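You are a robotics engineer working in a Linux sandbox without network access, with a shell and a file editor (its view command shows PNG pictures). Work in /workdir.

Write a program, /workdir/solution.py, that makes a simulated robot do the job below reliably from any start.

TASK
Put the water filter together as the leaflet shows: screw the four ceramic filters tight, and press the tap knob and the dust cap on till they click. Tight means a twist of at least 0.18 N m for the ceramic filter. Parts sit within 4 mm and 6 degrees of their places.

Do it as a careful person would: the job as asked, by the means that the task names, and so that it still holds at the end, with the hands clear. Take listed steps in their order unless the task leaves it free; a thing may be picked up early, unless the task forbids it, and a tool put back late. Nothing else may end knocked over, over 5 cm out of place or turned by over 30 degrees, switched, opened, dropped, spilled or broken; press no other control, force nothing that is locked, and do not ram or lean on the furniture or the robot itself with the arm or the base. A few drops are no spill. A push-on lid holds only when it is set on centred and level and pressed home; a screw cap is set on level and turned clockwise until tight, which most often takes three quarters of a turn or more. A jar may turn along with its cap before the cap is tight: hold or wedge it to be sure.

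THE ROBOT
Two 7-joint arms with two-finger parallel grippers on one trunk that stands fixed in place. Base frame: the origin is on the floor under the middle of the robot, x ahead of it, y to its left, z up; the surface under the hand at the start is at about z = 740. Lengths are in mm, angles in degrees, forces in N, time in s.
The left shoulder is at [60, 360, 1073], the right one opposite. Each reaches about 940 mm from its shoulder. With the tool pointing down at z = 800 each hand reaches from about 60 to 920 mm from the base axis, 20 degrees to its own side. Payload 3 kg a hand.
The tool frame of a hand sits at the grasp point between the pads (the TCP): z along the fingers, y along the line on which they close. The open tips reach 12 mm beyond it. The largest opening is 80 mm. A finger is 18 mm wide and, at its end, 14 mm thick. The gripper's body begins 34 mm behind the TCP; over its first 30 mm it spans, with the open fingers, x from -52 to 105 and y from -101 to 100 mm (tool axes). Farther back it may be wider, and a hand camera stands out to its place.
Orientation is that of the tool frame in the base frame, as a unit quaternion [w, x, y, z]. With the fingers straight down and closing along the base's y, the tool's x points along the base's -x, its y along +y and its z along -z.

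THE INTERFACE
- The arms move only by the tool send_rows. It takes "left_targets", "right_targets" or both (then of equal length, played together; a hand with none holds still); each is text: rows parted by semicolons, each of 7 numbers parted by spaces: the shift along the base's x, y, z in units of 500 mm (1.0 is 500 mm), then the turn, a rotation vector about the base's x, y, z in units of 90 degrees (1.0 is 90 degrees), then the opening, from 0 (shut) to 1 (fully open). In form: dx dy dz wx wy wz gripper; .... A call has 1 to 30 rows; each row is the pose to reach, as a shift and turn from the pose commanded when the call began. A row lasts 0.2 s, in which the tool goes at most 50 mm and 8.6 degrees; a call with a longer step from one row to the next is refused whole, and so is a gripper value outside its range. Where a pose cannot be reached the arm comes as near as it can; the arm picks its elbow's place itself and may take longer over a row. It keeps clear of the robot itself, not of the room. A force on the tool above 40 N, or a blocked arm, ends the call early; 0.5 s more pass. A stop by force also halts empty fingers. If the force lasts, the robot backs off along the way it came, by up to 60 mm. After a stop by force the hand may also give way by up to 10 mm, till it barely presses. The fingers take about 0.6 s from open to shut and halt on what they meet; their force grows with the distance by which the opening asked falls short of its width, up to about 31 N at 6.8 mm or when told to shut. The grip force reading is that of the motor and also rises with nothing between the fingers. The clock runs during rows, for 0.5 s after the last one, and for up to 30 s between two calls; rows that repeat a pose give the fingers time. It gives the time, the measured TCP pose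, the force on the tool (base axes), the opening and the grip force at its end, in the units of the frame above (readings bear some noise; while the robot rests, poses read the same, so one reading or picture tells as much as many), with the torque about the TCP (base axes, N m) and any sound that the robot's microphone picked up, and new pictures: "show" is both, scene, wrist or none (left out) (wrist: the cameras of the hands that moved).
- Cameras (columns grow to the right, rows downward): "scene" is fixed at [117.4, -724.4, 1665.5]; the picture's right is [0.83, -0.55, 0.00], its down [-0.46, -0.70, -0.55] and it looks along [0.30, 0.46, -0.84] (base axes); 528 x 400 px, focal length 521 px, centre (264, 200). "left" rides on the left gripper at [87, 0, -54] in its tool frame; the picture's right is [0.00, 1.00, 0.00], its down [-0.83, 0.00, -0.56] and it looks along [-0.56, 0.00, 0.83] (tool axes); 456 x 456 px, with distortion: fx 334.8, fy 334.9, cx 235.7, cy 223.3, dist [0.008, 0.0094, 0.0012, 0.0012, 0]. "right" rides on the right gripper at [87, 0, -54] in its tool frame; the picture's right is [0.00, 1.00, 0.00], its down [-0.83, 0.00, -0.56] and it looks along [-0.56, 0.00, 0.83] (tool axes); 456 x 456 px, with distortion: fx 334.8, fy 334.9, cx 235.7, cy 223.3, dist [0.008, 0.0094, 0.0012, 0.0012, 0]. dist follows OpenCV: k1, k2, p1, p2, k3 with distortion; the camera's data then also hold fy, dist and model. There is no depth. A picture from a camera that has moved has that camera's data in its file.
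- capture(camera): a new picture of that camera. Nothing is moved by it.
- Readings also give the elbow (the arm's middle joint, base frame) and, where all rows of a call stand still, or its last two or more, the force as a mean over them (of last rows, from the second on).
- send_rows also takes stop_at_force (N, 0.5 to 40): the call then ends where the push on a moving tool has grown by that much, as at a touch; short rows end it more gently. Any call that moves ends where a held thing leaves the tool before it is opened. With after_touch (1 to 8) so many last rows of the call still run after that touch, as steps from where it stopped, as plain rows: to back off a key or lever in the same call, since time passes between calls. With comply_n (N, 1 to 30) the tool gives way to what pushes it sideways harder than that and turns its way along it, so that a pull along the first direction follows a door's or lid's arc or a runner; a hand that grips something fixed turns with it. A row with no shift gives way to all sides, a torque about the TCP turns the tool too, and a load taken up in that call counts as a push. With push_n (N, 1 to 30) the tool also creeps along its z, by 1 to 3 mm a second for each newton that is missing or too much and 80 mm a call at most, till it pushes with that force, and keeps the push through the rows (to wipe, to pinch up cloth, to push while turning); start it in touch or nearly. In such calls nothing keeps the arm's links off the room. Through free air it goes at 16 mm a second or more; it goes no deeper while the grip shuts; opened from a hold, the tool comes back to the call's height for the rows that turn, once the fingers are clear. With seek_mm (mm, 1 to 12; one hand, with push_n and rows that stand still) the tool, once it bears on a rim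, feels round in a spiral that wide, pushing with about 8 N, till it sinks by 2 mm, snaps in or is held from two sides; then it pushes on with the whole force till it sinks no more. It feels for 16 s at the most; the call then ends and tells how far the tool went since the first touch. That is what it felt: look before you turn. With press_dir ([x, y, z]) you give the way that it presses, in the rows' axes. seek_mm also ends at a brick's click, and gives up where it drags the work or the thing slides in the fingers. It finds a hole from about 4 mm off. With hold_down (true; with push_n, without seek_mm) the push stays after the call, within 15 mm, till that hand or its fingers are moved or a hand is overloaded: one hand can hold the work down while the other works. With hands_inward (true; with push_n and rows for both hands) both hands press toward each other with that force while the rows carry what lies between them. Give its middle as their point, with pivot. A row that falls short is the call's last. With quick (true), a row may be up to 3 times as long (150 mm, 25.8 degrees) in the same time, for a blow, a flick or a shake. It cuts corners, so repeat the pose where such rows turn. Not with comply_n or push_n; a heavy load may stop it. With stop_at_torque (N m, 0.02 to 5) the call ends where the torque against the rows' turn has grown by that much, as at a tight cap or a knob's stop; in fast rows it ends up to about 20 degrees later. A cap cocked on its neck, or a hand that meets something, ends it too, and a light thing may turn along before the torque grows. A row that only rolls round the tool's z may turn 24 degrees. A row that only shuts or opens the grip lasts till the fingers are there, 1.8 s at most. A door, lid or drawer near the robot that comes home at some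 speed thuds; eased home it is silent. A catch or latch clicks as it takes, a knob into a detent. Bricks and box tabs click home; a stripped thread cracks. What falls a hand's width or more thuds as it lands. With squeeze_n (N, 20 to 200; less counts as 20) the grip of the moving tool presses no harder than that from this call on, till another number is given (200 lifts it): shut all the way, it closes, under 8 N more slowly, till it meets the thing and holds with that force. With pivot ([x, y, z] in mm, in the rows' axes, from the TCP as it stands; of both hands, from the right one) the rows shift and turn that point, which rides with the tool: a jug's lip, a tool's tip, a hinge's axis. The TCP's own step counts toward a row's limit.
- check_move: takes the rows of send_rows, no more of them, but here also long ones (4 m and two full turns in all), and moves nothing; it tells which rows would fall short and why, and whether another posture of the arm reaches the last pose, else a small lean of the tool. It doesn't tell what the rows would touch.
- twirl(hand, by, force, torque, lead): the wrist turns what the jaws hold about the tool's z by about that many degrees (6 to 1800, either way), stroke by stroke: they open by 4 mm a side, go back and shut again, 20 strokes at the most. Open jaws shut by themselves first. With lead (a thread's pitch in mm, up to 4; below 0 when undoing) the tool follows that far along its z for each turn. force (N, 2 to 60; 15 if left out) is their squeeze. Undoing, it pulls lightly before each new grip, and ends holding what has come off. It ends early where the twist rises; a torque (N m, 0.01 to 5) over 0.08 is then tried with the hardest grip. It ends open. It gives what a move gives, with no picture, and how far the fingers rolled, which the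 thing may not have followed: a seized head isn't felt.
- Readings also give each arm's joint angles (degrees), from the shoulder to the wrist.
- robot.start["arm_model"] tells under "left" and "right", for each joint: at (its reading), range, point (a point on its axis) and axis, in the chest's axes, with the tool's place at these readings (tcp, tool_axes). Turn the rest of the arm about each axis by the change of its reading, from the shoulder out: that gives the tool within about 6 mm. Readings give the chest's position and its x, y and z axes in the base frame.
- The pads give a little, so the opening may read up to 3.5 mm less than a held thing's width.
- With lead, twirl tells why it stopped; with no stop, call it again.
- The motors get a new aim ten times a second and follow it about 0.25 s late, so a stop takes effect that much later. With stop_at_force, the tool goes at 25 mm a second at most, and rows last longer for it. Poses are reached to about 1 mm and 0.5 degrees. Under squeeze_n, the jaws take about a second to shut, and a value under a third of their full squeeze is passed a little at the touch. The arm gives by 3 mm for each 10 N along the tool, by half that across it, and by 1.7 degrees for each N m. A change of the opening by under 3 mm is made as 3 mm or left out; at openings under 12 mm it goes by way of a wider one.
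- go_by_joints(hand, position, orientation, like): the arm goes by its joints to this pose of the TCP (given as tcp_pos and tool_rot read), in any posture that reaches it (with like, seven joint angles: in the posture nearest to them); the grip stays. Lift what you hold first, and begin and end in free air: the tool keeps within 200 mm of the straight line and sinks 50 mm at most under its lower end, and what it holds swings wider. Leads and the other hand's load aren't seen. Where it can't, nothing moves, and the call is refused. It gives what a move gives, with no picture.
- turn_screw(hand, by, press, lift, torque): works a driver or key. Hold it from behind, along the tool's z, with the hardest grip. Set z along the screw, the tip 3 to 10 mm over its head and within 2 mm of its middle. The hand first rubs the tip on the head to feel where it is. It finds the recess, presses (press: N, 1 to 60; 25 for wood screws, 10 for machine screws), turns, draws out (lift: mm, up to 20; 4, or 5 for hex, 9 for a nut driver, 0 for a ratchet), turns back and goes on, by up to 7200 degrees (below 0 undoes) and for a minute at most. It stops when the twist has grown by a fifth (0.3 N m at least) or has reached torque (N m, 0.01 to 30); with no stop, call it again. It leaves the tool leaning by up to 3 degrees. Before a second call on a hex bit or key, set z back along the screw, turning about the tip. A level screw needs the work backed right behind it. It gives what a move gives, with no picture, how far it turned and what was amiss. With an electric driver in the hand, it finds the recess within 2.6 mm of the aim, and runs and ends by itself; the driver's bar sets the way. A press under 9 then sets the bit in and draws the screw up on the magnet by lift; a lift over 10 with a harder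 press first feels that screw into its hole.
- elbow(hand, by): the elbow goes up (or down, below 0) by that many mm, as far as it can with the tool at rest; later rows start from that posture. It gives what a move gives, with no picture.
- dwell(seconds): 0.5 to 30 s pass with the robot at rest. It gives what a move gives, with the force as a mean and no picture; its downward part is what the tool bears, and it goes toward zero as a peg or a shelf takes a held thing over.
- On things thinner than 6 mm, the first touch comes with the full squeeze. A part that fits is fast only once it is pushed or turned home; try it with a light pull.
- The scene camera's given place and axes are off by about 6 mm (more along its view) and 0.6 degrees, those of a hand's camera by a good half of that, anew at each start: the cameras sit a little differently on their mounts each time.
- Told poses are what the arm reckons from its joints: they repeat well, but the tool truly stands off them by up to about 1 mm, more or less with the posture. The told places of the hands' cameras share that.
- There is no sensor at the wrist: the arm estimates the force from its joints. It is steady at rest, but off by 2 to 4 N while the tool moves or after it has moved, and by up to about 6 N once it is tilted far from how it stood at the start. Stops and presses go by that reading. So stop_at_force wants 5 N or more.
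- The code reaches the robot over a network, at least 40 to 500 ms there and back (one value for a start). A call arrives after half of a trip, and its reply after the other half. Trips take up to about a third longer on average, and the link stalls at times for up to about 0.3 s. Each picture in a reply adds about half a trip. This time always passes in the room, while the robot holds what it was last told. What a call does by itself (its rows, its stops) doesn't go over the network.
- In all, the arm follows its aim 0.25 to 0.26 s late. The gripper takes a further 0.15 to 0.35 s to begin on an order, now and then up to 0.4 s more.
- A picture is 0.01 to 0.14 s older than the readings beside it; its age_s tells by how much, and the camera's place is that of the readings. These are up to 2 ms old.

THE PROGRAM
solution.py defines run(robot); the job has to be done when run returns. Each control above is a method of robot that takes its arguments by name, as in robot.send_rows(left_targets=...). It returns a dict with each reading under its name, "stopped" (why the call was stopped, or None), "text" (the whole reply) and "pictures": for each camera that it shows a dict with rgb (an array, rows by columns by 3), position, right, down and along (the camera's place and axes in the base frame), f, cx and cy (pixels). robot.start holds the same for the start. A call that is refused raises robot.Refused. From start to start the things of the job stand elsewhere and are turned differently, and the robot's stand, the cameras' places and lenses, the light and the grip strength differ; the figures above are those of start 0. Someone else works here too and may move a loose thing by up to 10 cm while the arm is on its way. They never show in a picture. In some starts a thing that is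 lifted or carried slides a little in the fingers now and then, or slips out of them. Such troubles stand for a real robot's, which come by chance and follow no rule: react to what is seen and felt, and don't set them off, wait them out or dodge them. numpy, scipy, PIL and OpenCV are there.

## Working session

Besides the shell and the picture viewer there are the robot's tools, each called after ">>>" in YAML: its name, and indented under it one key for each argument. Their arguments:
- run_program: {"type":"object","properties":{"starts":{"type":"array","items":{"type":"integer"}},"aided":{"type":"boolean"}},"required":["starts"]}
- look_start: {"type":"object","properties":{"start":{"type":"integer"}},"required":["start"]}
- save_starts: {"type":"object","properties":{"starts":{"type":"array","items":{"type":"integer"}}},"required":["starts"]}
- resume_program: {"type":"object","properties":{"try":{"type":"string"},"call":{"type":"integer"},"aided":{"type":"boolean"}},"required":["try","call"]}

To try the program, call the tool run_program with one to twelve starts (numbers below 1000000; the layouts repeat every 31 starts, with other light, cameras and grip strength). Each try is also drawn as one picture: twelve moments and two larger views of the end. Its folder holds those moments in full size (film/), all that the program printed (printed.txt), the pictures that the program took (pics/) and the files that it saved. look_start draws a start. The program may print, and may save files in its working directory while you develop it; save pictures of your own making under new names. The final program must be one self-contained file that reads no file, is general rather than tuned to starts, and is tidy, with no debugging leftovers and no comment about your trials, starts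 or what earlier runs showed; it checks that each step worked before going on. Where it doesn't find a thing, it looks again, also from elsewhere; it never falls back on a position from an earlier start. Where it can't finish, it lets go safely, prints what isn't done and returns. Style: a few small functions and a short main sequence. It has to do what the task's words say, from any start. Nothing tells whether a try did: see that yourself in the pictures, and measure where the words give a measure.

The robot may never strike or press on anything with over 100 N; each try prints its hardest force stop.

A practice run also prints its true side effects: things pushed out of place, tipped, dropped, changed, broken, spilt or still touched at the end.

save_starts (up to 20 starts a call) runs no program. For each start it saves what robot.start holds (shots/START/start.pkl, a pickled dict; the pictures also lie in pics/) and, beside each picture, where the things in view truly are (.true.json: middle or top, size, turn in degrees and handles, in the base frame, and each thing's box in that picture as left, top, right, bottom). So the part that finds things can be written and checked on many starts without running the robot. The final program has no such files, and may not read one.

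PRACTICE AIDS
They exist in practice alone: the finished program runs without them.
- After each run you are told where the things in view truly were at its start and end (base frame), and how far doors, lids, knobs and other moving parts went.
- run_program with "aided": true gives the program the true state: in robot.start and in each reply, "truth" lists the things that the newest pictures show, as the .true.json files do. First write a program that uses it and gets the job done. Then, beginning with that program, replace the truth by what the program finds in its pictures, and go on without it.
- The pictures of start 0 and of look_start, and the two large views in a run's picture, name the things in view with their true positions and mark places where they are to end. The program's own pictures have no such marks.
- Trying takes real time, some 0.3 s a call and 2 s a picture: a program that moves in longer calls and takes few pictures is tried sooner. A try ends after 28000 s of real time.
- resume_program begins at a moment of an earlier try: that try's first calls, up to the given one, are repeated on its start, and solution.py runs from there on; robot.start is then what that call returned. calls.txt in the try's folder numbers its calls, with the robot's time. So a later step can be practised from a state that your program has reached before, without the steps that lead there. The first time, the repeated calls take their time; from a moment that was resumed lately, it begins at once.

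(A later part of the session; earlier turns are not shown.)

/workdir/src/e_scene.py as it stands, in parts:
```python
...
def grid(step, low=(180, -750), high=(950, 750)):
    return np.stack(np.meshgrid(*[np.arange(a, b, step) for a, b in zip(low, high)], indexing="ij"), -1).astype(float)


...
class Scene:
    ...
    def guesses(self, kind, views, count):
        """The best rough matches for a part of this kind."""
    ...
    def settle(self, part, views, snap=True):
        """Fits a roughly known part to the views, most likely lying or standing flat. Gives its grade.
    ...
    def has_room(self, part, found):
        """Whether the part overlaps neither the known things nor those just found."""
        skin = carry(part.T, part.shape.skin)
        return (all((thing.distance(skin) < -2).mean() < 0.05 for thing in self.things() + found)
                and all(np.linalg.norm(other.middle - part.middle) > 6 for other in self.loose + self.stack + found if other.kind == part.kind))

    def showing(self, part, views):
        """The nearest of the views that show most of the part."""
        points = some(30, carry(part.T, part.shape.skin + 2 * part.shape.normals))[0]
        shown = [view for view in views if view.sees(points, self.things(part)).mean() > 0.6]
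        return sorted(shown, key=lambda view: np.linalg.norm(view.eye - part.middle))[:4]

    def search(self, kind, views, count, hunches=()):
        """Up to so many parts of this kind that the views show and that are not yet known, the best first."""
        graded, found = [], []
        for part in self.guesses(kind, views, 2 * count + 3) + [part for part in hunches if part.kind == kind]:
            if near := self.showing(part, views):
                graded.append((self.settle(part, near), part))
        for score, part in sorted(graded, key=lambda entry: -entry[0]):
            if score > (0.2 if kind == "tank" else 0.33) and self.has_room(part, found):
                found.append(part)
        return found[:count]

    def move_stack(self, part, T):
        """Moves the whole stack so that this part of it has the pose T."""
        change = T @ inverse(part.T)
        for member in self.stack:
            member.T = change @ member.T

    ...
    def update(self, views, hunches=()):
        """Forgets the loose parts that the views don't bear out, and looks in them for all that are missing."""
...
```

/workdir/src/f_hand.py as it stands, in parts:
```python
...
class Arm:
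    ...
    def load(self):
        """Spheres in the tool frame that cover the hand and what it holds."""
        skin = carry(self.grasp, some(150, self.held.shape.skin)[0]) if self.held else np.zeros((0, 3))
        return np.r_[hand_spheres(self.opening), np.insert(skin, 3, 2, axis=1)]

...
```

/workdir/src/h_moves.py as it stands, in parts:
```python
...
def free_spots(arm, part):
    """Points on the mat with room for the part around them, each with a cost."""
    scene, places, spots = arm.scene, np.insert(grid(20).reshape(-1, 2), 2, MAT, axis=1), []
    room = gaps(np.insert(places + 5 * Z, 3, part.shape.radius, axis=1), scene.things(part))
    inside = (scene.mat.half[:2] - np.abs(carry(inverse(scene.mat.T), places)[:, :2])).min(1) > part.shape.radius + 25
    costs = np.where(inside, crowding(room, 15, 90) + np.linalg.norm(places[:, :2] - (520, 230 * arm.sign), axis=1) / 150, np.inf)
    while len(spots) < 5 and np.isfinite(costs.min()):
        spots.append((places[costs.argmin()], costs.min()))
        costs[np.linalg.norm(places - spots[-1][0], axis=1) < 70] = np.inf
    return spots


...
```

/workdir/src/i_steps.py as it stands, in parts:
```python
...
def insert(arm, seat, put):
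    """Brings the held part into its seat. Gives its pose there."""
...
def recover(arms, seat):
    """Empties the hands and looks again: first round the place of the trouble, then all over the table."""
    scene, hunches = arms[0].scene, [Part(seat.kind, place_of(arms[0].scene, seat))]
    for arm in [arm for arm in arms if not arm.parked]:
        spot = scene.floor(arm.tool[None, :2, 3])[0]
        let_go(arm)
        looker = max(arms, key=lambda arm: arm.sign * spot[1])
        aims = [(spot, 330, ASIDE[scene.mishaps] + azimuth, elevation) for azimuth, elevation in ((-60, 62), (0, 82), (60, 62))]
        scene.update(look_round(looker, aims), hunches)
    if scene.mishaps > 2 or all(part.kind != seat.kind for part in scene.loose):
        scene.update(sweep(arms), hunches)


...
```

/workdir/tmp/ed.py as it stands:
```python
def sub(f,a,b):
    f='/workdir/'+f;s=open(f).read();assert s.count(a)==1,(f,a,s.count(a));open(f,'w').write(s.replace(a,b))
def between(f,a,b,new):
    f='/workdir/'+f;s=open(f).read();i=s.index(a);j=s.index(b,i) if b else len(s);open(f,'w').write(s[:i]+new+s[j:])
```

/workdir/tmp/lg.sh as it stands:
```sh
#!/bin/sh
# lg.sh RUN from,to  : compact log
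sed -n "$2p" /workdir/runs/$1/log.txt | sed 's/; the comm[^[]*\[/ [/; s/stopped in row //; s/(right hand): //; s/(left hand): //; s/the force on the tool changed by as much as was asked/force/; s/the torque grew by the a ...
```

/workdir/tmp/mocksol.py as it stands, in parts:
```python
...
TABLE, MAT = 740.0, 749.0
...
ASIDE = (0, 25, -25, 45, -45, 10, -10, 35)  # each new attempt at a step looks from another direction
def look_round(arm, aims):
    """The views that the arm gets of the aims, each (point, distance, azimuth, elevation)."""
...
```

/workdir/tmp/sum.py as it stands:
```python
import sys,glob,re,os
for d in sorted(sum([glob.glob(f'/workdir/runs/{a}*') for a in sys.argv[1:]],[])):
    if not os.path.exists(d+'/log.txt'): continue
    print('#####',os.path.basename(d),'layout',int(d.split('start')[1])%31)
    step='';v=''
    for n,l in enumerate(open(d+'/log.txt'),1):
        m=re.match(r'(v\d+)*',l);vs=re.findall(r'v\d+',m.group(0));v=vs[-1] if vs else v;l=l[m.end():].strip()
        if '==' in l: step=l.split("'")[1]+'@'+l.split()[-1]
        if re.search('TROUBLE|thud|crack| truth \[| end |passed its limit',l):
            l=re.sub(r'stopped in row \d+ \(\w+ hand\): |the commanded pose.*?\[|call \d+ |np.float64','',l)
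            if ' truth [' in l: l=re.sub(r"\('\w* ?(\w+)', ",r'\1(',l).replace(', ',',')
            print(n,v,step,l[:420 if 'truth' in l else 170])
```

```bash
cd /workdir; kill $(cat tmp/mem.pid) 2>/dev/null; for r in 028_start50 028_start60 028_start92; do grep -a "==" runs/$r/log.txt | sed 's/^\(v[0-9]*\)*//' | awk '{print $1,$3,$4,$(NF-2),$NF}' | tr '\n' ';' | cut -c1-900; echo; tail -1 runs/$r/log.txt; tail -2 runs/$r/calls.txt | cut -c1-200; done; python tmp/sum.py 028_start92 028_start60; du -sh runs; df -h /workdir | tail -1
```

```text
83 ('knob', 'tank', 188 52;108 ('knob', 'tank', 245 81;117 ('beige', 'tank', 290 107;126 ('black', 'tank', 328 134;135 ('plate', 'tank', 363 158;149 ('washer', 'plate', 406 188;157 ('washer', 'plate', 445 213;162 ('washer', 'plate', 473 238;176 ('washer', 'plate', 515 266;186 ('washer', 'plate', 547 292;192 ('filter', 'plate', 584 319;214 ('filter', 'plate', 777 402;228 ('filter', 'plate', 944 487;243 ('filter', 'plate', 970 502;255 ('filter', 'plate', 999 520;266 ('filter', 'plate', 1153 609;278 ('filter', 'plate', 1172 622;310 ('filter', 'plate', 1234 662;343 ('filter', 'plate', 1298 704;365 ('filter', 'plate', 1352 742;387 ('clear', 'plate', 1538 846;396 ('lid', 'clear', 1575 873;403 ('cup', 'lid', 1610 901;408 ('plug', 'cup', 1638 926;413 ('cap', 'cup', 1667 950;

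 420 end 980
980 1946.9 s go_by_joints
981 1948.7 s go_by_joints
90 ('knob', 'tank', 197 52;104 ('knob', 'tank', 260 101;114 ('beige', 'tank', 300 123;121 ('black', 'tank', 330 147;129 ('plate', 'tank', 362 172;142 ('washer', 'plate', 400 200;149 ('washer', 'plate', 422 220;161 ('washer', 'plate', 459 244;167 ('washer', 'plate', 486 270;173 ('washer', 'plate', 518 295;179 ('filter', 'plate', 550 320;193 ('filter', 'plate', 737 409;203 ('filter', 'plate', 895 491;214 ('filter', 'plate', 1050 574;227 ('filter', 'plate', 1094 607;249 ('clear', 'plate', 1264 712;257 ('lid', 'clear', 1301 740;262 ('cup', 'lid', 1334 769;265 ('plug', 'cup', 1359 794;268 ('cap', 'cup', 1382 818;

 273 end 851
850 1542.4 s send_rows
851 1546.2 s go_by_joints
90 ('knob', 'tank', 203 53;126 ('knob', 'tank', 340 145;137 ('knob', 'tank', 370 162;186 ('knob', 'tank', 459 200;250 ('knob', 'tank', 609 288;274 ('beige', 'tank', 728 370;279 ('black', 'tank', 757 396;284 ('plate', 'tank', 784 419;292 ('washer', 'plate', 816 450;296 ('washer', 'plate', 843 476;300 ('washer', 'plate', 870 500;304 ('washer', 'plate', 901 525;313 ('washer', 'plate', 939 554;318 ('filter', 'plate', 972 579;323 ('filter', 'plate', 1119 641;333 ('filter', 'plate', 1368 732;345 ('filter', 'plate', 1567 818;365 ('clear', 'plate', 1754 911;377 ('lid', 'clear', 1793 937;386 ('cup', 'lid', 1828 968;391 ('plug', 'cup', 1856 992;396 ('cap', 'cup', 1888 1018;

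 402 end 1053
1053 2217.9 s go_by_joints
1054 2220.5 s go_by_joints
##### 028_start60 layout 29
28 v26 knob@52 97 TROUBLE the knob does not sit as it should
90 v58 washer@200 145 TROUBLE the fingers did not get hold of the washer
266 v125 filter@574 223 TROUBLE the right arm finds no free way
326 v153 clear@712 257 truth [tank(571,22,819,-94,0),e(591,53,839,-171,0),e(586,-10,839,-118,0),plate(590,21,902,-94,0),tank(591,20,942,-125,0),(' tap knob',491,28,831,178,0),filter(617,-11,941,-110,0),filter(557,-7,941,-115,0),filter(562,53,941,-117,0)]
390 v183 cap@818 272 truth [tank(571,22,819,-94,0),e(591,53,839,-171,0),e(586,-10,839,-118,0),plate(590,21,902,-94,0),tank(591,20,942,-125,0),lid(591,19,997,-124,0),cup(591,19,1010,-180,0),plug(593,19,1018,-132,0),(' tap knob',491,28,831,178,0),filter(617,-11,941,-110,0),filter(622,48,941,-30,0),(' dust cap',591,19,1034,-97,0)]
391 v183 cap@818 273 end 851
##### 028_start92 layout 30
61 v39 knob@53 122 TROUBLE no grip brings the knob to its seat
66 v43 knob@145 130 TROUBLE the hand did not get to the knob
71 v47 knob@162 142 TROUBLE the hand did not get to the knob
107 v71 knob@200 224 TROUBLE the black slipped
260 v144 washer@525 310 TROUBLE the left arm finds no free way
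437 v206 clear@911 377 truth [tank(664,-16,819,131,0),e(672,-50,839,-15,0),e(629,-3,839,108,0),plate(650,-26,902,-138,0),tank(651,-26,942,-44,0),(' tap knob',725,38,831,86,0),filter(693,-29,941,-36,0),filter(608,-24,941,44,0),filter(653,16,941,102,0),filter(648,-69,941,82,0)]
501 v236 cap@1018 401 truth [tank(664,-15,819,131,0),e(672,-50,839,-15,0),e(629,-3,839,108,0),plate(650,-26,902,-138,0),tank(650,-26,942,-44,0),lid(649,-26,997,-122,0),cup(649,-26,1010,148,0),plug(649,-26,1018,114,0),(' tap knob',725,38,831,86,0),filter(693,-29,941,-35,0),filter(608,-24,941,44,0),filter(648,-69,941,82,0),(' dust cap',649,-26,1034,139,0)]
502 v236 cap@1018 402 end 1053
4.3G	runs
/dev/vda        252G  5.8G   76G   8% //workdir/tmp/sum.py:9: SyntaxWarning: invalid escape sequence '\['
  if re.search('TROUBLE|thud|crack| truth \[| end |passed its limit',l):
```

```bash
cd /workdir; sed -i "s/re.search('TROUBLE/re.search(r'TROUBLE/" tmp/sum.py; tmp/lg.sh 028_start92 1,135 170; cat tmp/mv.py
```

```text
v0v1v2v3v4v5v6v7v8v9v10v11v12v13v14v15  20 calibration right 0.63 [-2.67 -2.97  2.3 ] [-0.48  0.11  0.16]
v16v17v18v19  23 calibration left 0.68 [-2.26  0.05  3.84] [ 0.05 -0.03 -0.05]
  27 base tank 0.58 [-0.9  1.3 -0.2 -0.  -0.   0.8]
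  90 [('tank', 678, 25, 818), ('plate', 716, 250, 767), ('lid', 538, 348, 763), ('clear', 760, 451, 798), ('filter', 637, -340, 768), ('filter', 503, -178, 768), ('filter
  90 leaflet [[[894.0, -23.0, 741.0], [825.0, -490.0, 741.0]]]
  90 == ('knob', 'tank', (98, 0, 64)) wall 203 call 53
  92 plan knob [ 798. -135.  762.] 23.6 7.58 right 90.0 [   6.   49.   16.   83.  -27.   42. -132.]
v20  94 look knob 0.68 0.68 [ 1.1  0.3 -0.2 -0.   0.   0.9]
v21  95 look knob 0.65 0.6 [-0.2 -0.  -0.2 -0.   0.  -0.5]
  95 gripped 33.6 34 [ 0.1  0.  -0.4]
v22  95 grasp knob 0.66 [ 0.1  0.7 -0.2 -0.   0.  -0. ] opening 33.6
  95      truth-est [ 0.6 -0.3  0.3] tilt 90 90
  95 put 16.13 False [ 592. -115.  762.] [ 18.  30.   5. 119.  -4.  31.  -4.]
v23  97 grasp knob 0.69 [-0.  0. -0. -0. -0. -0.] opening 33.6
  97      truth-est [ 1.1 -1.2  0.7] tilt 90 90
  97 down [ 0.  -0.2 -0.6 -0.2 -0.4 -0. ]
 102 plan knob [ 600. -130.  762.] 32.28 2.06 right 90.0 [ 19.  25.   3. 119.  -2.  36. -97.]
v24 103 look knob 0.73 0.73 [ 2.9  0.2 -0.4 -0.  -0.   0.2]
v25 103 look knob 0.72 0.68 [-0.1 -0.1  0.2 -0.  -0.   0. ]
 103 gripped 24.8 25.6 [ 0.3 -0.   0. ]
v26 104 grasp knob 0.56 [-0.  -0.1  0.3  0.   0.   0. ] opening 24.8
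 104      truth-est [-0.1 -0.1  0. ] tilt 90 90
 104 put 29.61 False [ 592. -115.  762.] [ 20.  30.   2. 119.  -2.  32. -96.]
v27 105 grasp knob 0.61 [-0.   0.2 -0.  -0.   0.  -0. ] opening 24.8
 105      truth-est [ 0.4 -0.4  0.3] tilt 90 90
 105   call 89 {'force': 8} | 13 force [] [0.3, 2.0, 1.4] [ 605.3 -139.8  765.6]
 105 down [-0.2 -0.6 -0.5 -0.1  0.   0.1]
 108 plan knob [ 600. -130.  762.] 46.11 1.84 right 90.0 [ 19.  25.   3. 119.  -2.  36. -97.]
v28 109 look knob 0.73 0.73 [-0.1 -0.4 -0.2 -0.  -0.  -0.5]
v29 109 look knob 0.75 0.71 [-0.3  0.1 -0.6 -0.  -0.   0.6]
 109 gripped 24.8 25.6 [-0.4  0.   0.1]
v30 109 grasp knob 0.6 [-0.   0.  -0.1 -0.   0.   0. ] opening 24.8
 109      truth-est [ 0.5 -1.6  0.4] tilt 90 90
 109 put 43.62 False [ 592. -115.  762.] [ 19.  30.   2. 119.  -2.  32. -97.]
v31 110 grasp knob 0.6 [ 0.  0. -0. -0.  0. -0.] opening 24.8
 110      truth-est [ 0.8 -1.   0.8] tilt 90 90
 110   call 103 {'force': 8} | 14 force [] [0.3, -0.8, 1.3] [ 605.7 -139.9  764.6]
 110 down [-0.  -0.1 -1.   0.4 -0.1  0.1]
 114 plan knob [ 600. -130.  762.] 60.11 1.84 right 90.0 [ 19.  25.   3. 119.  -2.  36. -97.]
v32 114 look knob 0.74 0.74 [ 0.1 -0.5 -0.3 -0.  -0.   0.1]
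v33 114 look knob 0.71 0.65 [-0.1  0.1 -0.3 -0.  -0.  -0. ]
 114 gripped 24.8 25.6 [ 0.1  0.  -0.1]
v34 115 grasp knob 0.6 [-0.   0.1  0.1 -0.   0.  -0. ] opening 24.8
 115      truth-est [ 0.1 -0.3  0.5] tilt 90 90
 115 put 57.62 False [ 592. -115.  762.] [ 19.  30.   2. 119.  -2.  32. -96.]
v35 115 grasp knob 0.61 [-0.   0.1 -0.  -0.   0.  -0. ] opening 24.8
 115      truth-est [ 0.3 -0.9  0.4] tilt 90 90
 115   call 117 {'force': 8} | 13 force [] [0.0, 0.1, 0.7] [ 606.1 -139.6  765.6]
 115 down [ 0.5 -0.3 -0.2  0.1 -0.1  0.1]
 119 plan knob [ 600. -130.  762.] 74.11 1.84 right 90.0 [ 19.  25.   3. 119.  -2.  36. -97.]
v36 120 look knob 0.73 0.73 [ 0.7 -0.1 -0.4 -0.  -0.  -0. ]
v37 120 look knob 0.7 0.66 [-0.3 -0.1 -0.1 -0.  -0.   0.3]
 120 gripped 24.8 25.6 [0.2 0.  0. ]
v38 121 grasp knob 0.58 [-0.   0.   0.2 -0.   0.  -0. ] opening 24.8
 121      truth-est [ 0.3 -0.4  0. ] tilt 90 90
 121 put 71.61 False [ 592. -115.  762.] [ 20.  30.   2. 119.  -2.  32. -96.]
v39 122 grasp knob 0.61 [-0.   0.1  0.  -0.   0.  -0. ] opening 24.8
 122      truth-est [-0.2 -0.5  0.3] tilt 90 90
 122   call 131 {'force': 8} | 13 force [] [0.2, -1.3, 1.1] [ 605.7 -139.6  765.5]
 122 down [ 0.1 -0.2 -0.5  0.1 -0.1  0.1]
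 122 TROUBLE no grip brings the knob to its seat
v40v41v42 126 == ('knob', 'tank', (98, 0, 64)) wall 340 call 145
 130 plan knob [ 600. -130.  762.] 89.38 2.85 right 90.0 [  9.  25.  14. 119. -13.  37. -88.]
v43 130 look knob 0.73 0.73 [ 0.2 -0.6  0.5  1.4  0.8  1.1]
 130   call 149 {'force': 10} | 1 force [] [-2.0, -1.6, 1.5] [ 607.4 -139.3  864.7]
 130 TROUBLE the hand did not get to the knob
v44v45v46 137 == ('knob', 'tank', (98, 0, 64)) wall 370 call 162
 141 plan knob [ 600. -130.  762.] 89.13 2.53 right 90.0 [  35.   25.  -12.  119.    5.   36. -100.]
v47 142 look knob 0.7 0.7 [-0.  -0.3  0.6  1.8  1.1  0.7]
 142   call 167 {'force': 10} | 1 force [] [-2.2, -2.9, 2.7] [ 604.2 -138.3  854.6]
 142 TROUBLE the hand did not get to the knob
v48v49v50v51v52v53v54v55v56v57v58v59v60 161 base tank 0.14 [-4.9 -3.1  0.4  0.  -0.  12.5]
 186 == ('knob', 'tank', (98, 0, 64)) wall 459 call 200
 190 plan knob [ 599. -130.  762.] 94.76 9.17 right 56.0 [  5.  34.   4. 106.  35.  59.  46.]
 193 plan black [ 707. -156.  789.] 13.97 2.96 right 12.0 [ 19.  30.  -6. 102.  20.  46. -85.]
v61 195 look black 0.7 0.7 [ 0.5 -0.1 -0.   0.   0.  -0. ]
v62 195 look black 0.66 0.61 [ 0.  -0.   0.2  0.   0.  -0. ]
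 195 gripped 17.2 18 [-0.5  0.   0.4]
v63 196 grasp black 0.63 [-0.6  0.8 -2.2 -0.4 -0.1  0.1] opening 17.2
 196      truth-est [-0.4 -1.  -1.6] tilt 1 0
 196 put 10.7 False [ 660. -210.  749.] [  -2.   32.   15.  105.    1.   53. -135.]
v64 197 grasp black 0.71 [ 0.1 -0.  -0.1 -0.2  0.1  0. ] opening 17.2
 197      truth-est [ 0.7 -0.8 -1.7] tilt 0 0
 197   call 216 {'force': 8} | 14 force [] [-1.0, -0.6, 0.3] [ 662.2 -211.4  824.1]
 197 down [ 0.3 -0.3  1.4 -0.2 -0.1  0.3]
 201 plan knob [ 599. -130.  762.] 95.27 9.7 right 90.0 [ 10.  21.  10. 141. -10.  -6.  -2.]
 211 plan filter [ 502. -179.  768.] 11.65 7.82 left 64.0 [ 33.  29.  14. 127. -12.  -0.  -4.]
v65 213 look filter 0.73 0.73 [ 0.8  0.3 -0.9  0.   0.  -0.1]
v66 213 look filter 0.72 0.68 [ 0.2 -0.1 -0.2  0.   0.   0.1]
 213 gripped 25.2 25.6 [ 0.5 -0.   0.2]
v67 214 grasp filter 0.46 [-0.7  0.1 -1.2 -0.  -0.  -0. ] opening 25.2
 214      truth-est [ 0.3 -1.5 -0. ] tilt 89 90
 214 put 3.37 False [540. 110. 749.] [  7.  32.   3. 113.  58.  78.  34.]
v68 215 grasp filter 0.53 [-2.4 -0.1  0.5  0.  -0.1  0. ] opening 25.2
 215      truth-est [-0.4  0.3  0.9] tilt 0 0
 215   call 239 {'force': 8} | 13 force [] [-3.0, -1.6, -3.7] [540.5 110.6 823. ]
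 215 down [ 0.3  0.3 -0.9  0.   0.   0.1]
 218 plan knob [ 599. -130.  762.] 93.59 8.64 right 56.0 [ -5.  35.  15. 107.  28.  56.  50.]
 221 plan black [ 660. -210.  789.] 19.69 1.21 right 0.0 [ 16.  23.  -2. 112.   1.  46. -77.]
v69 222 look black 0.72 0.72 [-0.3 -0.9 -0.1  0.  -0.  -0. ]
v70 222 look black 0.69 0.66 [ 0.1  0.1  0.2  0.  -0.  -0. ]
 222 gripped 17.2 18 [ 0.2 -0.   0.1]
v71 223 grasp black 0.66 [ 0.1 -0.6 -1.   0.3  0.1  0. ] opening 17.2
 223      truth-est [ 0.1 -0.8 -1.1] tilt 0 0
 223 put 18.21 False [ 500. -150.  749.] [  17.   10.    8.  140.   -3.   31. -152.]
 224   REFUSED go_by_joints [11.0, 14.0, 5.0, 114.0, -0.0, 52.0, -91.0] -> [14.0, 7.0, 5.0, 123.0, 0.0, 50.0, -116.0] [583.0, -172.0, 987.0] the black slipped
 224 TROUBLE the black slipped
v72v73v74 228 base tank 0.65 [-0.6  0.3  0.2 -0.   0.   1.4]
v75v76v77v78v79v80v81v82v83v84 242 base tank 0.68 [ 0.5 -0.  -0.8 -0.   0.  -0.2]
 250 == ('knob', 'tank', (98, 0, 64)) wall 609 call 288
 253 plan knob [ 599. -129.  762.] 94.04 9.21 right 56.0 [ 12.  35.  -3. 104.  38.  62.  43.]
 255 plan black [ 638. -199.  789.] 11.57 1.27 right 0.0 [ -6.  22.  23. 116. -12.  45. -93.]
v85 256 look black 0.74 0.74 [ 0.9 -0.  -0.1  0.   0.  -0. ]
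v86 257 look black 0.69 0.64 [-0.1 -0.1  0.4  0.  -0.  -0. ]
 257 gripped 17.2 18 [ 0.8  0.  -0. ]
v87 257 grasp black 0.76 [-0.2 -0.2 -2.3  0.1 -0.1 -0. ] opening 17.2
 257      truth-est [-0.4 -0.5 -2.6] tilt 0 0
 257 put 10.17 False [ 500. -150.  749.] [  30.   10.   -4.  140.    1.   30. -122.]
v88 257 grasp black 0.79 [ 0.4  0.  -0.9  0.1  0.2  0. ] opening 17.2
 257      truth-est [ 0.   0.1 -3.5] tilt 0 0
 257   call 305 {'force': 8} | 14 force [] [0.1, 0.4, 0.4] [ 499.6 -148.5  825.1]
 257 down [ 0.5  1.   3.3  0.  -0.2  0.1]
 260 plan knob [ 599. -129.  762.] 96.09 9.44 right 56.0 [ 17.  35.  -9. 104.  41.  63.  41.]
v89 261 look knob 0.72 0.78 [ 0.1  0.3 -3.7 -1.1 -1.  -1.3]
v90 262 look knob 0.6 0.58 [ 0.4 -0.1  0.8 -0.5 -0.3 -0.3]
 262 gripped 24.8 25.6 [-0.5  0.   0.6]
v91 262 grasp knob 0.56 [ 0.3 -0.2 -1.2  0.  -0.  -0. ] opening 24.8
 262      truth-est [-0.  -0.9  1.4] tilt 90 88
 262 put 86.12 False [ 612. -175.  762.] [ 15.  37.  -8. 106.  43.  60.  39.]
v92 263 grasp knob 0.62 [-0.4  0.   0.3  0.  -0.  -0. ] opening 24.8
 263      truth-est [-0.1 -1.1  2.2] tilt 92 90
 263 down [ 0.4 -0.2 -0.8  0.3  0.   0.1]
 267 plan knob [ 620. -190.  762.] 20.42 9.61 left 90.0 [  39.   66.   13.   47.  -12.   68. -191.]
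v93 269 look knob 0.73 0.79 [ 0.1 -1.1 -1.9 -1.4 -0.9 -0.5]
v94 269 look knob 0.69 0.67 [ 0.3 -0.2  1.6  1.4  0.8 -0.1]
import sys;sys.path.insert(0,'/workdir/tmp')
from vlib import *
# mv.py size cols run:i,j run:k ...
size,cols=int(sys.argv[1]),int(sys.argv[2]);ims=[]
for a in sys.argv[3:]:
    r,idx=a.split(':')
    for i in map(int,idx.split(',')):
        v=loadview(r,abs(i));ps=([v.held] if v.held else [])+[p for p in v.parts if np.linalg.norm(p.middle-v.eye)<400]
        im=draw(v,ps if i>=0 else [],size=size);cv2.putText(im,r[-2:]+':'+str(i),(size//2-30,16),0,.6,(0,255,255),2);ims.append(im)
ims+=[0*ims[0]]*(-len(ims)%cols)
cv2.imwrite('/workdir/tmp/a.png',np.vstack([np.hstack(ims[i:i+cols]) for i in range(0,len(ims),cols)]))
```

```bash
cd /workdir; tmp/lg.sh 028_start92 136,175 170; python tmp/mv.py 400 4 028_start92:13,43,47,48,49,50,72,74; ls runs/028_start92 | grep -v pkl; cat runs/028_start92/printed.txt
```

```text
 270 gripped 24.8 25.6 [-0.1 -0.   0.2]
v95 270 grasp knob 0.53 [-0.1  0.   0.5 -0.   0.  -0. ] opening 24.8
 270      truth-est [-0.6  1.4  0.5] tilt 90 90
 270 put 11.6 True [720.  40. 812.] [-4. 64. 21. 72. 71. 83. 48.]
v96 273 grasp knob 0.58 [ 0.  -0.   0.1  0.   0.   0. ] opening 24.8
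 273      truth-est [-0.4 -0.3  1.2] tilt 0 0
 273 base tank 0.58 [ 1.3 -1.3 -1.   0.   0.  -0.2]
v97 273 grasp knob 0.61 [-0.2 -0.   0.1  0.   0.   0. ] opening 24.8
 273      truth-est [ 0.  -0.4  1.5] tilt 0 0
 274 base tank 0.56 [-0.  -0.2  0.1  0.   0.  -2.1]
 274   call 353 {'force': 10} | 7 force [] [-3.1, -0.8, -4.4] [724.1  36.8 858. ]
 274 down [-0.5  0.7 18.2  0.1  0.2 -0. ] -4.4
 274   call 356 {'force': 10} | 5 force [] [-2.1, -1.6, -4.3] [724.   36.8 857.6]
 274 down [-0.5  0.7 17.8  0.1 -0.1  0.2] -4.3
 274   call 359 {'force': 10} | 5 force [] [-3.4, -2.5, -5.0] [726.   36.4 859.6]
 274 down [ 1.5  0.3 19.8  0.1 -0.1  0.2] -5.0
 274   call 362 {'force': 10} | 6 force [] [-1.3, -0.8, -3.3] [724.5  37.8 857.6]
 274 down [-0.   1.7 17.8  0.2 -0.  -0.4] -3.3
 274   call 365 {'force': 10} | 12 force [] [-3.0, 1.1, -2.1] [723.3  37.9 841.7]
 274 down [-1.4  1.7  1.9 -0.1  0.4  0.2] -2.1
 274   call 366 {'force': 26} |  ['heard: snap'] [-6.6, 4.9, 21.2] [724.9  38.2 839.3]
 274 == ('beige', 'tank', (0, 32, 50)) wall 728 call 370
 275 plan beige [ 479. -268.  789.] 2.01 1.09 right 0.0 [ 11.  -4.   2. 150.   0.  34.  -6.]
v98 276 look beige 0.6 0.66 [ 1.2  0.7 -1.   0.6 -1.2 -0. ]
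v99 277 look beige 0.59 0.58 [-0.2 -0.5  0.8 -0.6  1.2 -0. ]
 277 gripped 17.6 18 [-0.2 -0.   0.5]
v100 277 grasp beige 0.61 [ 0.1  0.  -1.3 -0.   0.  -0. ] opening 17.6
 277      truth-est [ 0.6 -1.  -1.1] tilt 0 0
 277 put 0.68 True [630.  -7. 797.] [ 25.  26.   8.  96.  -4.  58. -11.]
v101 278 grasp beige 0.6 [ 0.1 -0.  -0.3  0.   0.  -0. ] opening 17.6
 278      truth-est [ 0.5 -0.7 -1.5] tilt 0 0
 278 base tank 0.5 [-1.9  3.4  0.1 -0.   0.   1. ]
v102 278 grasp beige 0.72 [ 0.1  0.1 -0.3 -0.1  0.   0. ] opening 17.6
 278      truth-est [-0.2 -0.5 -2.4] tilt 0 0
 279 base tank 0.58 [-0.4 -0.3  1.   0.  -0.   0. ]
 279 down [-0.2  0.5  2.7  0.4  0.2 -0. ] 7.7
v103v104 279 inspect beige 0.63 [-1.3 -0.8 -0.1  0.   0.  -0. ]
 279 == ('black', 'tank', (0, -32, 50)) wall 757 call 396
 280 plan black [ 500. -150.  789.] 1.08 0.65 right 0.0 [ 17.   4.   9. 139.  -1.  36. -19.]
v105 281 look black 0.78 0.78 [-0.7  0.5 -0.1 -0.  -0.   0. ]
calls.txt
film
film.png
log.txt
pics
printed.txt
solution.py
Trouble: no grip brings the knob to its seat
Trouble: the hand did not get to the knob
Trouble: the hand did not get to the knob
Trouble: the black slipped
Trouble: the left arm finds no free way
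The water filter is put together.
```

View /workdir/tmp/a.png

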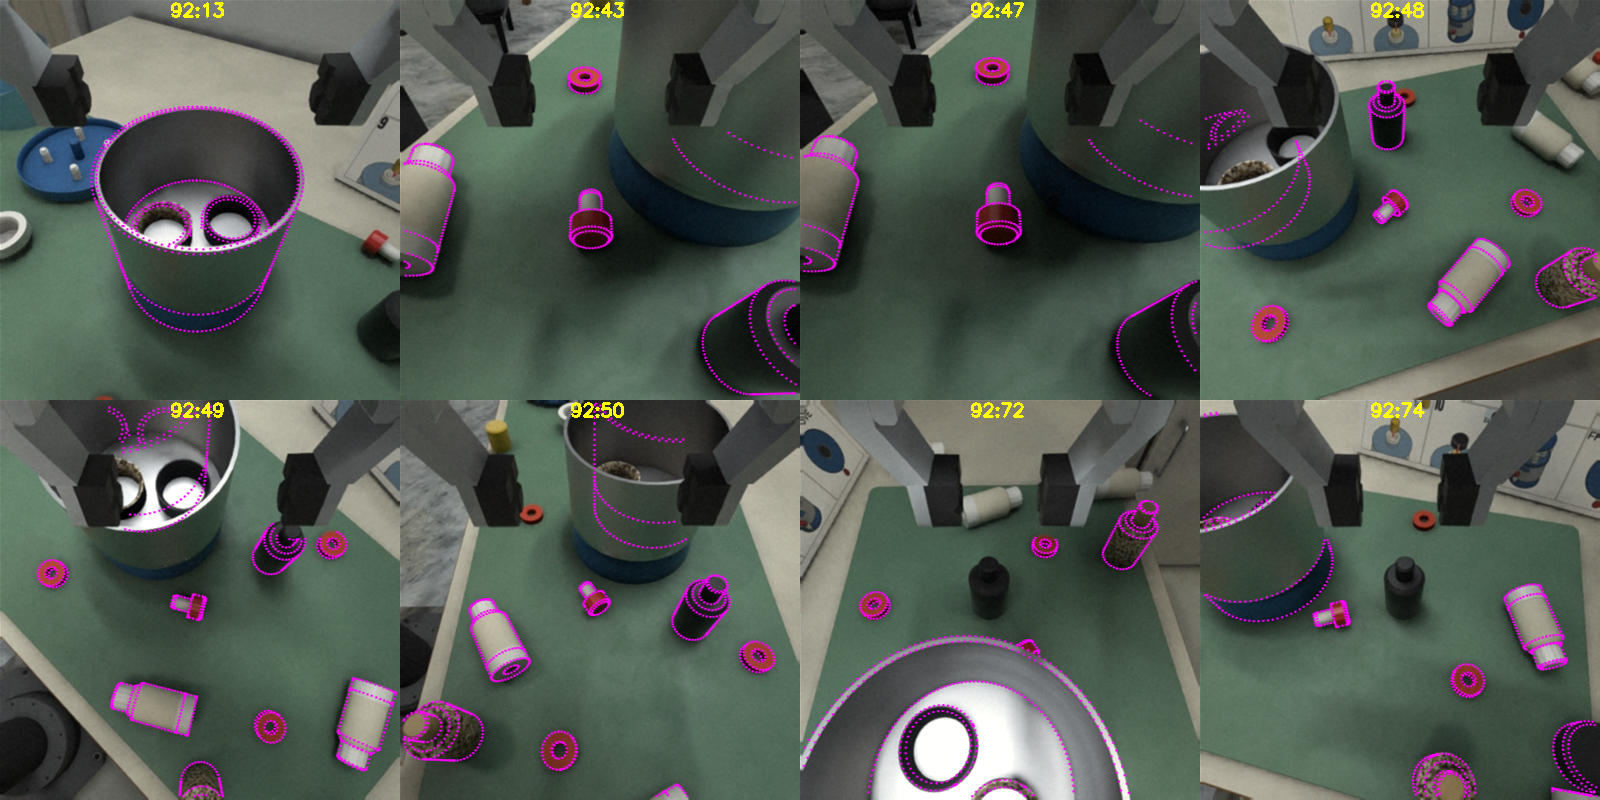

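```bash
cd /workdir; export OMP_NUM_THREADS=1 OPENBLAS_NUM_THREADS=1; python - <<'E'
import pickle,numpy as np
last=None
for i in range(0,100):
    d=pickle.load(open(f'runs/028_start92/v{i:03d}.pkl','rb'))
    t=[t for t in d['truth'] or [] if 'lower' in t['name'] or 'steel' in t['name'] or t['name'].endswith('tank') and t['centre'][2]>810]
    s=[(x['name'],np.round(x['centre']).tolist(),round(x['yaw'])) for x in t]
    if s!=last: print(i,d['side'],d['tool'][:3,3].round(),s,d['snap']['calls'])
    last=s
print([t['name'] for t in d['truth']])
E
sed -n 50,80p runs/028_start92/calls.txt
```

```text
0 right [ 465. -260. 1191.] [('steel filter tank', [692.0, 36.0, 819.0], 132)] 3
40 right [545. -98. 977.] [('steel filter tank', [661.0, -35.0, 819.0], 133)] 140
43 right [ 607. -139.  866.] [('steel filter tank', [662.0, -21.0, 819.0], 133)] 148
44 right [582. -70. 978.] [('steel filter tank', [663.0, -20.0, 819.0], 134)] 157
48 right [ 534. -120.  978.] [('steel filter tank', [664.0, -18.0, 819.0], 134)] 174
98 right [ 479. -266.  914.] [('steel filter tank', [663.0, -16.0, 819.0], 133)] 376
['steel filter tank', 'black cartridge', 'beige cartridge', 'blue filter plate', 'red rubber washer', 'red rubber washer', 'red rubber washer', 'clear upper tank', 'blue filter lid', 'white filler cup', 'yellow felt plug', 'red tap knob', 'ceramic filter', 'ceramic filter', 'ceramic filter', 'ceramic filter']
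50 101.8 s capture
51 104.3 s go_by_joints
52 106.2 s go_by_joints
53 106.4 s capture
54 138.6 s go_by_joints
55 140.6 s go_by_joints
56 142.4 s send_rows
57 145.5 s go_by_joints
58 147.7 s go_by_joints
59 149.8 s go_by_joints
60 150.1 s capture
61 154.0 s send_rows
62 154.3 s capture
63 157.9 s send_rows
64 159.9 s send_rows
65 161.7 s send_rows
66 162.0 s capture
67 165.4 s go_by_joints
68 167.4 s go_by_joints
69 169.6 s go_by_joints
70 171.6 s go_by_joints
71 173.1 s go_by_joints
72 173.4 s capture
73 177.2 s send_rows
74 178.8 s send_rows
75 181.4 s send_rows
76 188.1 s send_rows
77 190.4 s go_by_joints
78 192.5 s go_by_joints
79 194.6 s go_by_joints
80 194.9 s capture
```

```bash
cd /workdir; cat tmp/mocktest.py; cat tmp/ed.py; cat tmp/mock.py | head -90; tmp/lg.sh 028_start60 8,45 170
```

```text
import runpy,sys,os,glob,json,pickle,time,traceback
sys.path.insert(0,'/workdir/tmp')
from mock import *
import vlib,t4
def one(L):
    os.makedirs(f'/tmp/mk/{L}',exist_ok=True);os.chdir(f'/tmp/mk/{L}')
    G={};exec(compile(open('/workdir/tmp/mocksol.py').read(),'solution.py','exec'),G)
    def survey(arms):
        sc=arms[0].scene;G['ARMS'][:]=arms;s=t4.layout(L)[0]
        sc.mat=G['Block'](s.mat.T,s.mat.half);sc.fixtures=[G['Block'](b.T,b.half) for b in s.fixtures];sc.stack=[G['Part'](p.kind,p.T) for p in s.stack];sc.loose=[G['Part'](p.kind,p.T) for p in s.loose]
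        n=lambda k,P:sum(p.kind==k for p in P)
        G['SEATS'][:]=[seat for i,seat in enumerate(G['SEATS']) if n(seat.kind,G['SEATS'][:i+1])<=n(seat.kind,sc.loose) and (seat.base=='tank' or n(seat.base,sc.loose))]
        G['SEATS'][:]=[seat for seat in G['SEATS'] if seat.base=='tank' or n(seat.base,G['SEATS'])]
        G['SEATS'][:]=[seat for seat in G['SEATS'] if seat.base=='tank' or n(seat.base,G['SEATS'])]
        if len(G['SEATS'])<17: print('only',len(G['SEATS']))
    G['survey']=survey;G['Arm'].view=lambda s:None;G['refine']=lambda *a,**k:.8;G['grade']=lambda *a,**k:.8;G['hook']=lambda r:None
    G['screw']=G['press']=G['square']=G['inspect']=lambda *a:True;G['Scene'].locate=lambda *a:True;G['Scene'].settle=lambda *a,**k:.8;G['Scene'].update=lambda *a:None;G['checkpoint']=lambda *a:None
    m=Mock(G,L);oldpick=G['take'];oldrel=G['release']
    def pick(plan): m.width[plan.arm.side]=plan.width-.2;oldpick(plan)
    def rel(arm): m.width[arm.side]=0;return oldrel(arm)
    old=G['Arm'].travel
    def travel(a,goal,q):
        try: old(a,goal,q)
        except G['Trouble']:
            print('  noway',a.side,a.q.round(),a.tool[:3,3].round(),q.round(),goal[:3,3].round());pickle.dump((G['snapshot'](m),a.side,[(b.q,b.tool,b.opening) for b in G['ARMS']],goal,q),open('/tmp/mk/noway.pkl','wb'));raise
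    G['Arm'].travel=travel
    G['take']=pick;G['release']=rel;t0=time.process_time()
    G['run'](m);print('layout',L,m.n,'calls','%.0f s'%(time.process_time()-t0),flush=True)
for L in sys.argv[1:]: one(int(L))
def sub(f,a,b):
    f='/workdir/'+f;s=open(f).read();assert s.count(a)==1,(f,a,s.count(a));open(f,'w').write(s.replace(a,b))
def between(f,a,b,new):
    f='/workdir/'+f;s=open(f).read();i=s.index(a);j=s.index(b,i) if b else len(s);open(f,'w').write(s[:i]+new+s[j:])
import sys,pickle,glob,json,copy
import numpy as np
from scipy.spatial.transform import Rotation
class Mock:
    class Refused(Exception): pass
    def __init__(s,G,layout):
        s.G=G;s.start=pickle.load(open(f'/workdir/shots/{layout}/start.pkl','rb'));s.o={k:v for k,v in s.start.items()};s.n=0
        s.L={h:G['Linkage'](s.start,h) for h in('left','right')};s.width={'left':0,'right':0}
    def T(s,h): return s.G['pose'](s.o[h+'_tcp_pos'],Rotation.from_quat(s.o[h+'_tool_rot'],scalar_first=True).as_matrix())
    def set(s,h,T,q):
        q,ok=s.L[h].solve(T[None],np.array([q],float))
        if not ok[0]: print('   mock: unreachable',h,T[:3,3].round(),q.round())
        s.o[h+'_tcp_pos']=T[:3,3].tolist();s.o[h+'_tool_rot']=Rotation.from_matrix(T[:3,:3]).as_quat(scalar_first=True).tolist();s.o[h+'_joint angles']=q[0].tolist()
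    def go_by_joints(s,hand,position,orientation,like):
        s.n+=1;s.set(hand,s.G['pose'](position,Rotation.from_quat(orientation,scalar_first=True).as_matrix()),like);return dict(s.o)
    def send_rows(s,**k):
        s.n+=1
        for h in('left','right'):
            if h+'_targets' in k:
                R=np.array([[float(x) for x in r.split()] for r in k[h+'_targets'].split(';')]);r=R[-1]
                D=np.diff(np.r_[np.zeros((1,7)),R],axis=0)
                if len(R)>30 or np.linalg.norm(D[:,:3],axis=1).max()*500>50 or np.linalg.norm(D[:,3:6],axis=1).max()*90>8.6: raise s.Refused('rows')
                s.set(h,s.G['moved'](s.T(h),r[:3]*500,r[3:6]*90),s.o[h+'_joint angles']);s.o[h+'_opening']=max(r[6]*80,s.width[h])
        return dict(s.o)
    def capture(s,camera):
        p=dict(s.start['pictures'][camera]);return dict(pictures={camera:p})
v20  93 look knob 0.78 0.84 [ 0.4 -0.4 -3.9  2.3 -1.2 -0.4]
v21  93 look knob 0.67 0.64 [ 0.1  0.3  2.9 -2.2  1.3 -0. ]
  93 gripped 24.6 25.6 [ 0.4  0.  -0.1]
v22  93 grasp knob 0.65 [-1.1 -0.   1.2 -0.  -0.   0. ] opening 24.6
  93      truth-est [-0.9  0.2  3.3] tilt 90 90
  93 put 5.75 True [493.  20. 812.] [118.  59. -57. 134.  63. -11.  20.]
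v23  95 grasp knob 0.67 [-0.   0.1  0.1  0.  -0.  -0. ] opening 24.6
  95      truth-est [-2.5 -0.2  1.5] tilt 0 0
  95 base tank 0.74 [-0.1  0.3 -0.   0.   0.  -0. ]
v24  95 grasp knob 0.63 [-0.1  0.   0.  -0.  -0.   0. ] opening 24.6
  95      truth-est [-3.  -0.3  1.1] tilt 0 0
  96 base tank 0.37 [-0.7  0.  -0.2 -0.   0.   1.3]
  96   call 75 {'force': 10} | 7 force [] [-0.9, 2.8, -1.1] [487.2  16.9 862.7]
  96 down [ 0.1 -0.9 21.1  0.1 -0.1 -0. ] -1.1
  96   call 78 {'force': 10} | 8 force [] [-0.1, 2.7, -2.5] [487.8  18.  858.1]
  96 down [ 0.9  0.2 16.5  0.1 -0.4  0.1] -2.5
  96   call 81 {'force': 10} | 11 force [] [-0.2, 2.1, -1.0] [488.9  18.  846.6]
  96 down [ 1.9  0.2  5.   0.2 -0.2 -0.2] -1.0
  96   call 82 {'force': 26} | 13 force [] [0.0, 1.2, 1.7] [489.   18.2 846.1]
v25v26  97 inspect knob 0.56 [ 2.7  0.6  1.7 -0.3 -6.1 -0.3]
  97 TROUBLE the knob does not sit as it should
v27v28v29 104 == ('knob', 'tank', (98, 0, 64)) wall 260 call 101
 111 plan knob [491.  18. 831.] 8.18 2.36 right 48.0 [ 52.  22.  12. 126. -77.  66. -33.]
v30 113 look knob 0.6 0.66 [-0.3 -1.  -1.4 -2.9  3.9 -0.1]
v31 114 look knob 0.68 0.71 [-4.   1.9 -0.2  4.1  9.5 -0. ]
 114 gripped 25.6 25.6 [0.9 0.  1.4]
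 114   call 113 {'force': 26} | 12 force [] [-4.7, 0.3, 0.2] [490.   18.6 841.2]
v32v33 114 inspect knob 0.69 [  -1.1    0.1    1.5   -3.7    3.  -179.6]
 114   call 122 {'force': 26} | 16 force ['heard: snap'] [-0.5, 0.8, 0.7] [490.5  22.3 861.8]
 114 == ('beige', 'tank', (0, 32, 50)) wall 300 call 123
 116 plan beige [ 615. -149.  789.] 1.12 0.59 right 0.0 [ 13.  19.   9. 118.  -4.  43. -46.]
v34 117 look beige 0.7 0.7 [ 1.   2.2 -0.1  0.   0.  -0. ]
v35 117 look beige 0.68 0.65 [ 0.1  0.3 -0.1  0.   0.  -0. ]
 117 gripped 17.2 18 [-0.8  0.   0.4]
v36 117 grasp beige 0.65 [ 0.1  0.1 -1.3 -0.1  0.   0. ] opening 17.2
 117      truth-est [-0.8 -0.5 -1. ] tilt 0 0
 117 put 0.33 True [590. -12. 797.] [ 22.  20.  12. 105.  -5.  55. -49.]
v37 118 grasp beige 0.66 [ 0.   0.1 -0.3 -0.1  0.   0. ] opening 17.2
```

```bash
cd /workdir; export OMP_NUM_THREADS=1 OPENBLAS_NUM_THREADS=1; python - <<'E'
import sys;sys.path.insert(0,'tmp')
from ed import *
between('src/e_scene.py','    def search(self','    def move_stack','''    def sift(self, graded, least):
        """Those of the graded parts that reach the least grade and leave room for each other, the best first."""
        found = []
        for score, part in sorted(graded, key=lambda entry: -entry[0]):
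            if score > least and self.has_room(part, found):
                found.append(part)
        return found

    def search(self, kind, views, count, hunches=()):
        """Up to so many parts of this kind that the views show and that are not yet known."""
        graded = []
        for part in [part for part in hunches if part.kind == kind] + self.guesses(kind, views, 2 * count + 15):
            if len(graded) > 2 * count + 3 and len(self.sift(graded, 0.5)) >= count:
                break
            if near := self.showing(part, views):
                graded.append((self.settle(part, near), part))
        return self.sift(graded, 0.2 if kind == "tank" else 0.42 - 0.015 * self.mishaps)[:count]

''')
sub('src/h_moves.py','''    """Points on the mat with room for the part around them, each with a cost."""
    scene, places, spots = arm.scene, np.insert(grid(20).reshape(-1, 2), 2, MAT, axis=1), []
''','''    """Points on the mat with room for the part around them, each with a cost. Every second time that a part
    is set down, it is rather handed over to the other arm."""
    scene, places, spots = arm.scene, np.insert(grid(20).reshape(-1, 2), 2, MAT, axis=1), []
    wanted = 520, arm.sign * (-130 if part.detours % 2 else 230)
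''')
sub('src/h_moves.py','places[:, :2] - (520, 230 * arm.sign), axis=1) / 150','places[:, :2] - wanted, axis=1) / 150')
sub('src/i_steps.py','''        scene.update(look_round(looker, aims), hunches)
''','''        scene.update(look_round(looker, aims + [(scene.stack[-1].middle, 380, ASIDE[scene.mishaps], 65)]), hunches)
''')
sub('src/i_steps.py','first round the place of the trouble, then all over the table','first round the place of the trouble and at the stack, then all over the table')
E
grep -n "NAMES" tmp/vlib.py | head -3; cat tmp/t25.py; sed -n 1,40p tmp/vlib.py
```

```text
4:NAMES={'steel filter tank':'tank','black cartridge':'black','beige cartridge':'beige','blue filter plate':'plate','red rubber washer':'washer','white filler cup':'cup','yellow felt plug':'plug','red tap knob':'knob','ceramic filter':'filter','black dust cap':'cap','clear upper tank':'clear','blue filter lid':'lid'}
7:    k=NAMES[t['name']];R=turn(Z,t['yaw'])@turn(X,t['tilt'] if t['tilt']>60 else 0);c=np.array(t['centre'])
from t11 import *
def surveyviews(run):
    V=[loadview(run,i) for i in range(20)]
    for v in V: v.camera.pads,v.camera.tilt=[(w.camera.pads,w.camera.tilt) for w in V if w.d['side']==v.d['side']][-1]
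    d=pickle.load(open(f'/workdir/runs/{run}/state_%d.pkl'%min(int(f.split('_')[-1][:-4]) for f in glob.glob(f'/workdir/runs/{run}/state_*')),'rb'));V[0].d['snap']=d
    return V,scene_of(V[0])
if __name__=='__main__':
  out=[]
  for run in sys.argv[1:]:
    V,s=surveyviews(run);b=s.fixtures[0];u,h=np.meshgrid(np.arange(-340,340,2.),np.arange(180,-180,-2.));P=carry(b.T,np.dstack([u,h,0*u+98]))
    ims=np.array([np.where(((v.free[v.cells(P)]>0)&((v.eye-b.T[:3,3])@b.T[:3,2]>150))[...,None],v.image[v.cells(P)],np.nan) for v in V])
    im=np.nan_to_num(np.nanmean(ims,0))[:,:,::-1].clip(0,255).astype(np.uint8).copy()
    pts=carry(inverse(b.T),feature_points(V));pts=pts[np.abs(pts[:,2]-98)<4]
    for x,y,_ in pts: cv2.circle(im,(int((x+340)/2),int((180-y)/2)),1,(255,0,255),-1)
    for x in (-1,1): cv2.line(im,(int((x*b.half[0]+340)/2),0),(int((x*b.half[0]+340)/2),180),(0,255,0))
    cv2.putText(im,run[-2:]+' %d'%angle(b.T[:3,2],Z),(5,16),0,.5,(0,255,255),1);out.append(im)
  out+=[0*out[0]]*(-len(out)%4);cv2.imwrite('a.png',np.vstack([np.hstack(out[i:i+4]) for i in range(0,len(out),4)]))
import sys;sys.path.insert(0,'/workdir/tmp')
from devlib import *
for _f in sorted(glob.glob('/workdir/src/[a-z]_*.py')): exec(compile(open(_f).read(),_f,'exec'))
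NAMES={'steel filter tank':'tank','black cartridge':'black','beige cartridge':'beige','blue filter plate':'plate','red rubber washer':'washer','white filler cup':'cup','yellow felt plug':'plug','red tap knob':'knob','ceramic filter':'filter','black dust cap':'cap','clear upper tank':'clear','blue filter lid':'lid'}
NOM=pose([87,0,-53],np.array([[0,1,0],[-.827,0,-.562],[-.562,0,.827]]).T)
def truthpart(t):
    k=NAMES[t['name']];R=turn(Z,t['yaw'])@turn(X,t['tilt'] if t['tilt']>60 else 0);c=np.array(t['centre'])
    if k=='tank': R=turn(Z,t['yaw']-90);c=c-17.5*R@X
    p=Part(k,pose(c-R@Z*SHAPES[k].height/2,R));p.tilt=t['tilt'];return p
def truthparts(T):
    P=[]
    for t in T[::-1]:
        p=truthpart(t)
        if not any(q.kind==p.kind and np.linalg.norm(q.middle-p.middle)<10 for q in P): P.append(p)
    return P
def loadsurvey(f):
    S=pickle.load(open(f,'rb'));cams={h:Camera(dict(rgb=cv2.imread(f[:-10]+f'pics/000_{h}.png')[:,:,::-1])) for h in('left','right')};V=[]
    for i,s in enumerate(S['shots']):
        v=View(s['pic'],cams[s['side']],s['tool'] if 'tool' in s else camera_pose(s['pic'])@inverse(NOM),s.get('opening',80));v.side=s['side'];v.tag=s.get('tag','survey' if i<12 else 'tank');V.append(v)
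    return V,truthparts(S['truth']),cams
SURVEYS=sorted(glob.glob('/workdir/runs/*/survey.pkl'))
def draw(v,parts,others=(),crop=None,size=300,col=(255,0,255),zoom=1.4):
    im=np.clip(v.image[:,:,::-1],0,255).astype(np.uint8);pts=[v.project(v.edges(p,[o for o in (*parts,*others) if o is not p],2)[0]) for p in parts]
    lo=np.zeros(2);s=size/456
    if crop is not None:
        u=v.project(carry(crop.T,crop.shape.skin));sz=(u.max(0)-u.min(0)).max()*zoom;lo=(u.max(0)+u.min(0))/2-sz/2;s=size/sz
    im=cv2.warpAffine(im,np.array([[s,0,-s*lo[0]],[0,s,-s*lo[1]]]),(size,size),flags=cv2.INTER_CUBIC)
    for u in (np.concatenate(pts) if pts else []): cv2.circle(im,tuple(((u-lo)*s*16).astype(int)),9,col,-1,cv2.LINE_AA,4)
    return im[::-1,::-1].copy()
from mont import mont
def loadview(run,i):
    d=pickle.load(open(glob.glob(f'/workdir/runs/{run}*')[0]+'/v%03d.pkl'%i,'rb'));c=Camera(d['pic']);c.gains=d['gains'];
    if 'mount' in d: c.tilt=difference(pose(),d['mount'])[3:];c.pads=carry(inverse(d['mount']),PADS)
    else: c.pads,c.tilt=d['pads'],d['tilt']
    v=View(d['pic'],c,d['tool'],d['opening']);v.d=d;v.tool=d['tool'];v.held=d['held'] and Part(*d['held']);v.parts=[Part(*p) for p in d['parts']];return v
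def showviews(run,idx,size=380,cols=4,overlay=True,out='/workdir/tmp/a.png'):
    ims=[]
    for i in idx:
        v=loadview(run,i);ps=([v.held] if v.held else [])+[p for p in v.parts if np.linalg.norm(p.middle-v.eye)<320]
        im=draw(v,ps if overlay else [],size=size);cv2.putText(im,str(i),(size//2-15,16),0,.6,(0,255,255),2);ims.append(im)
```

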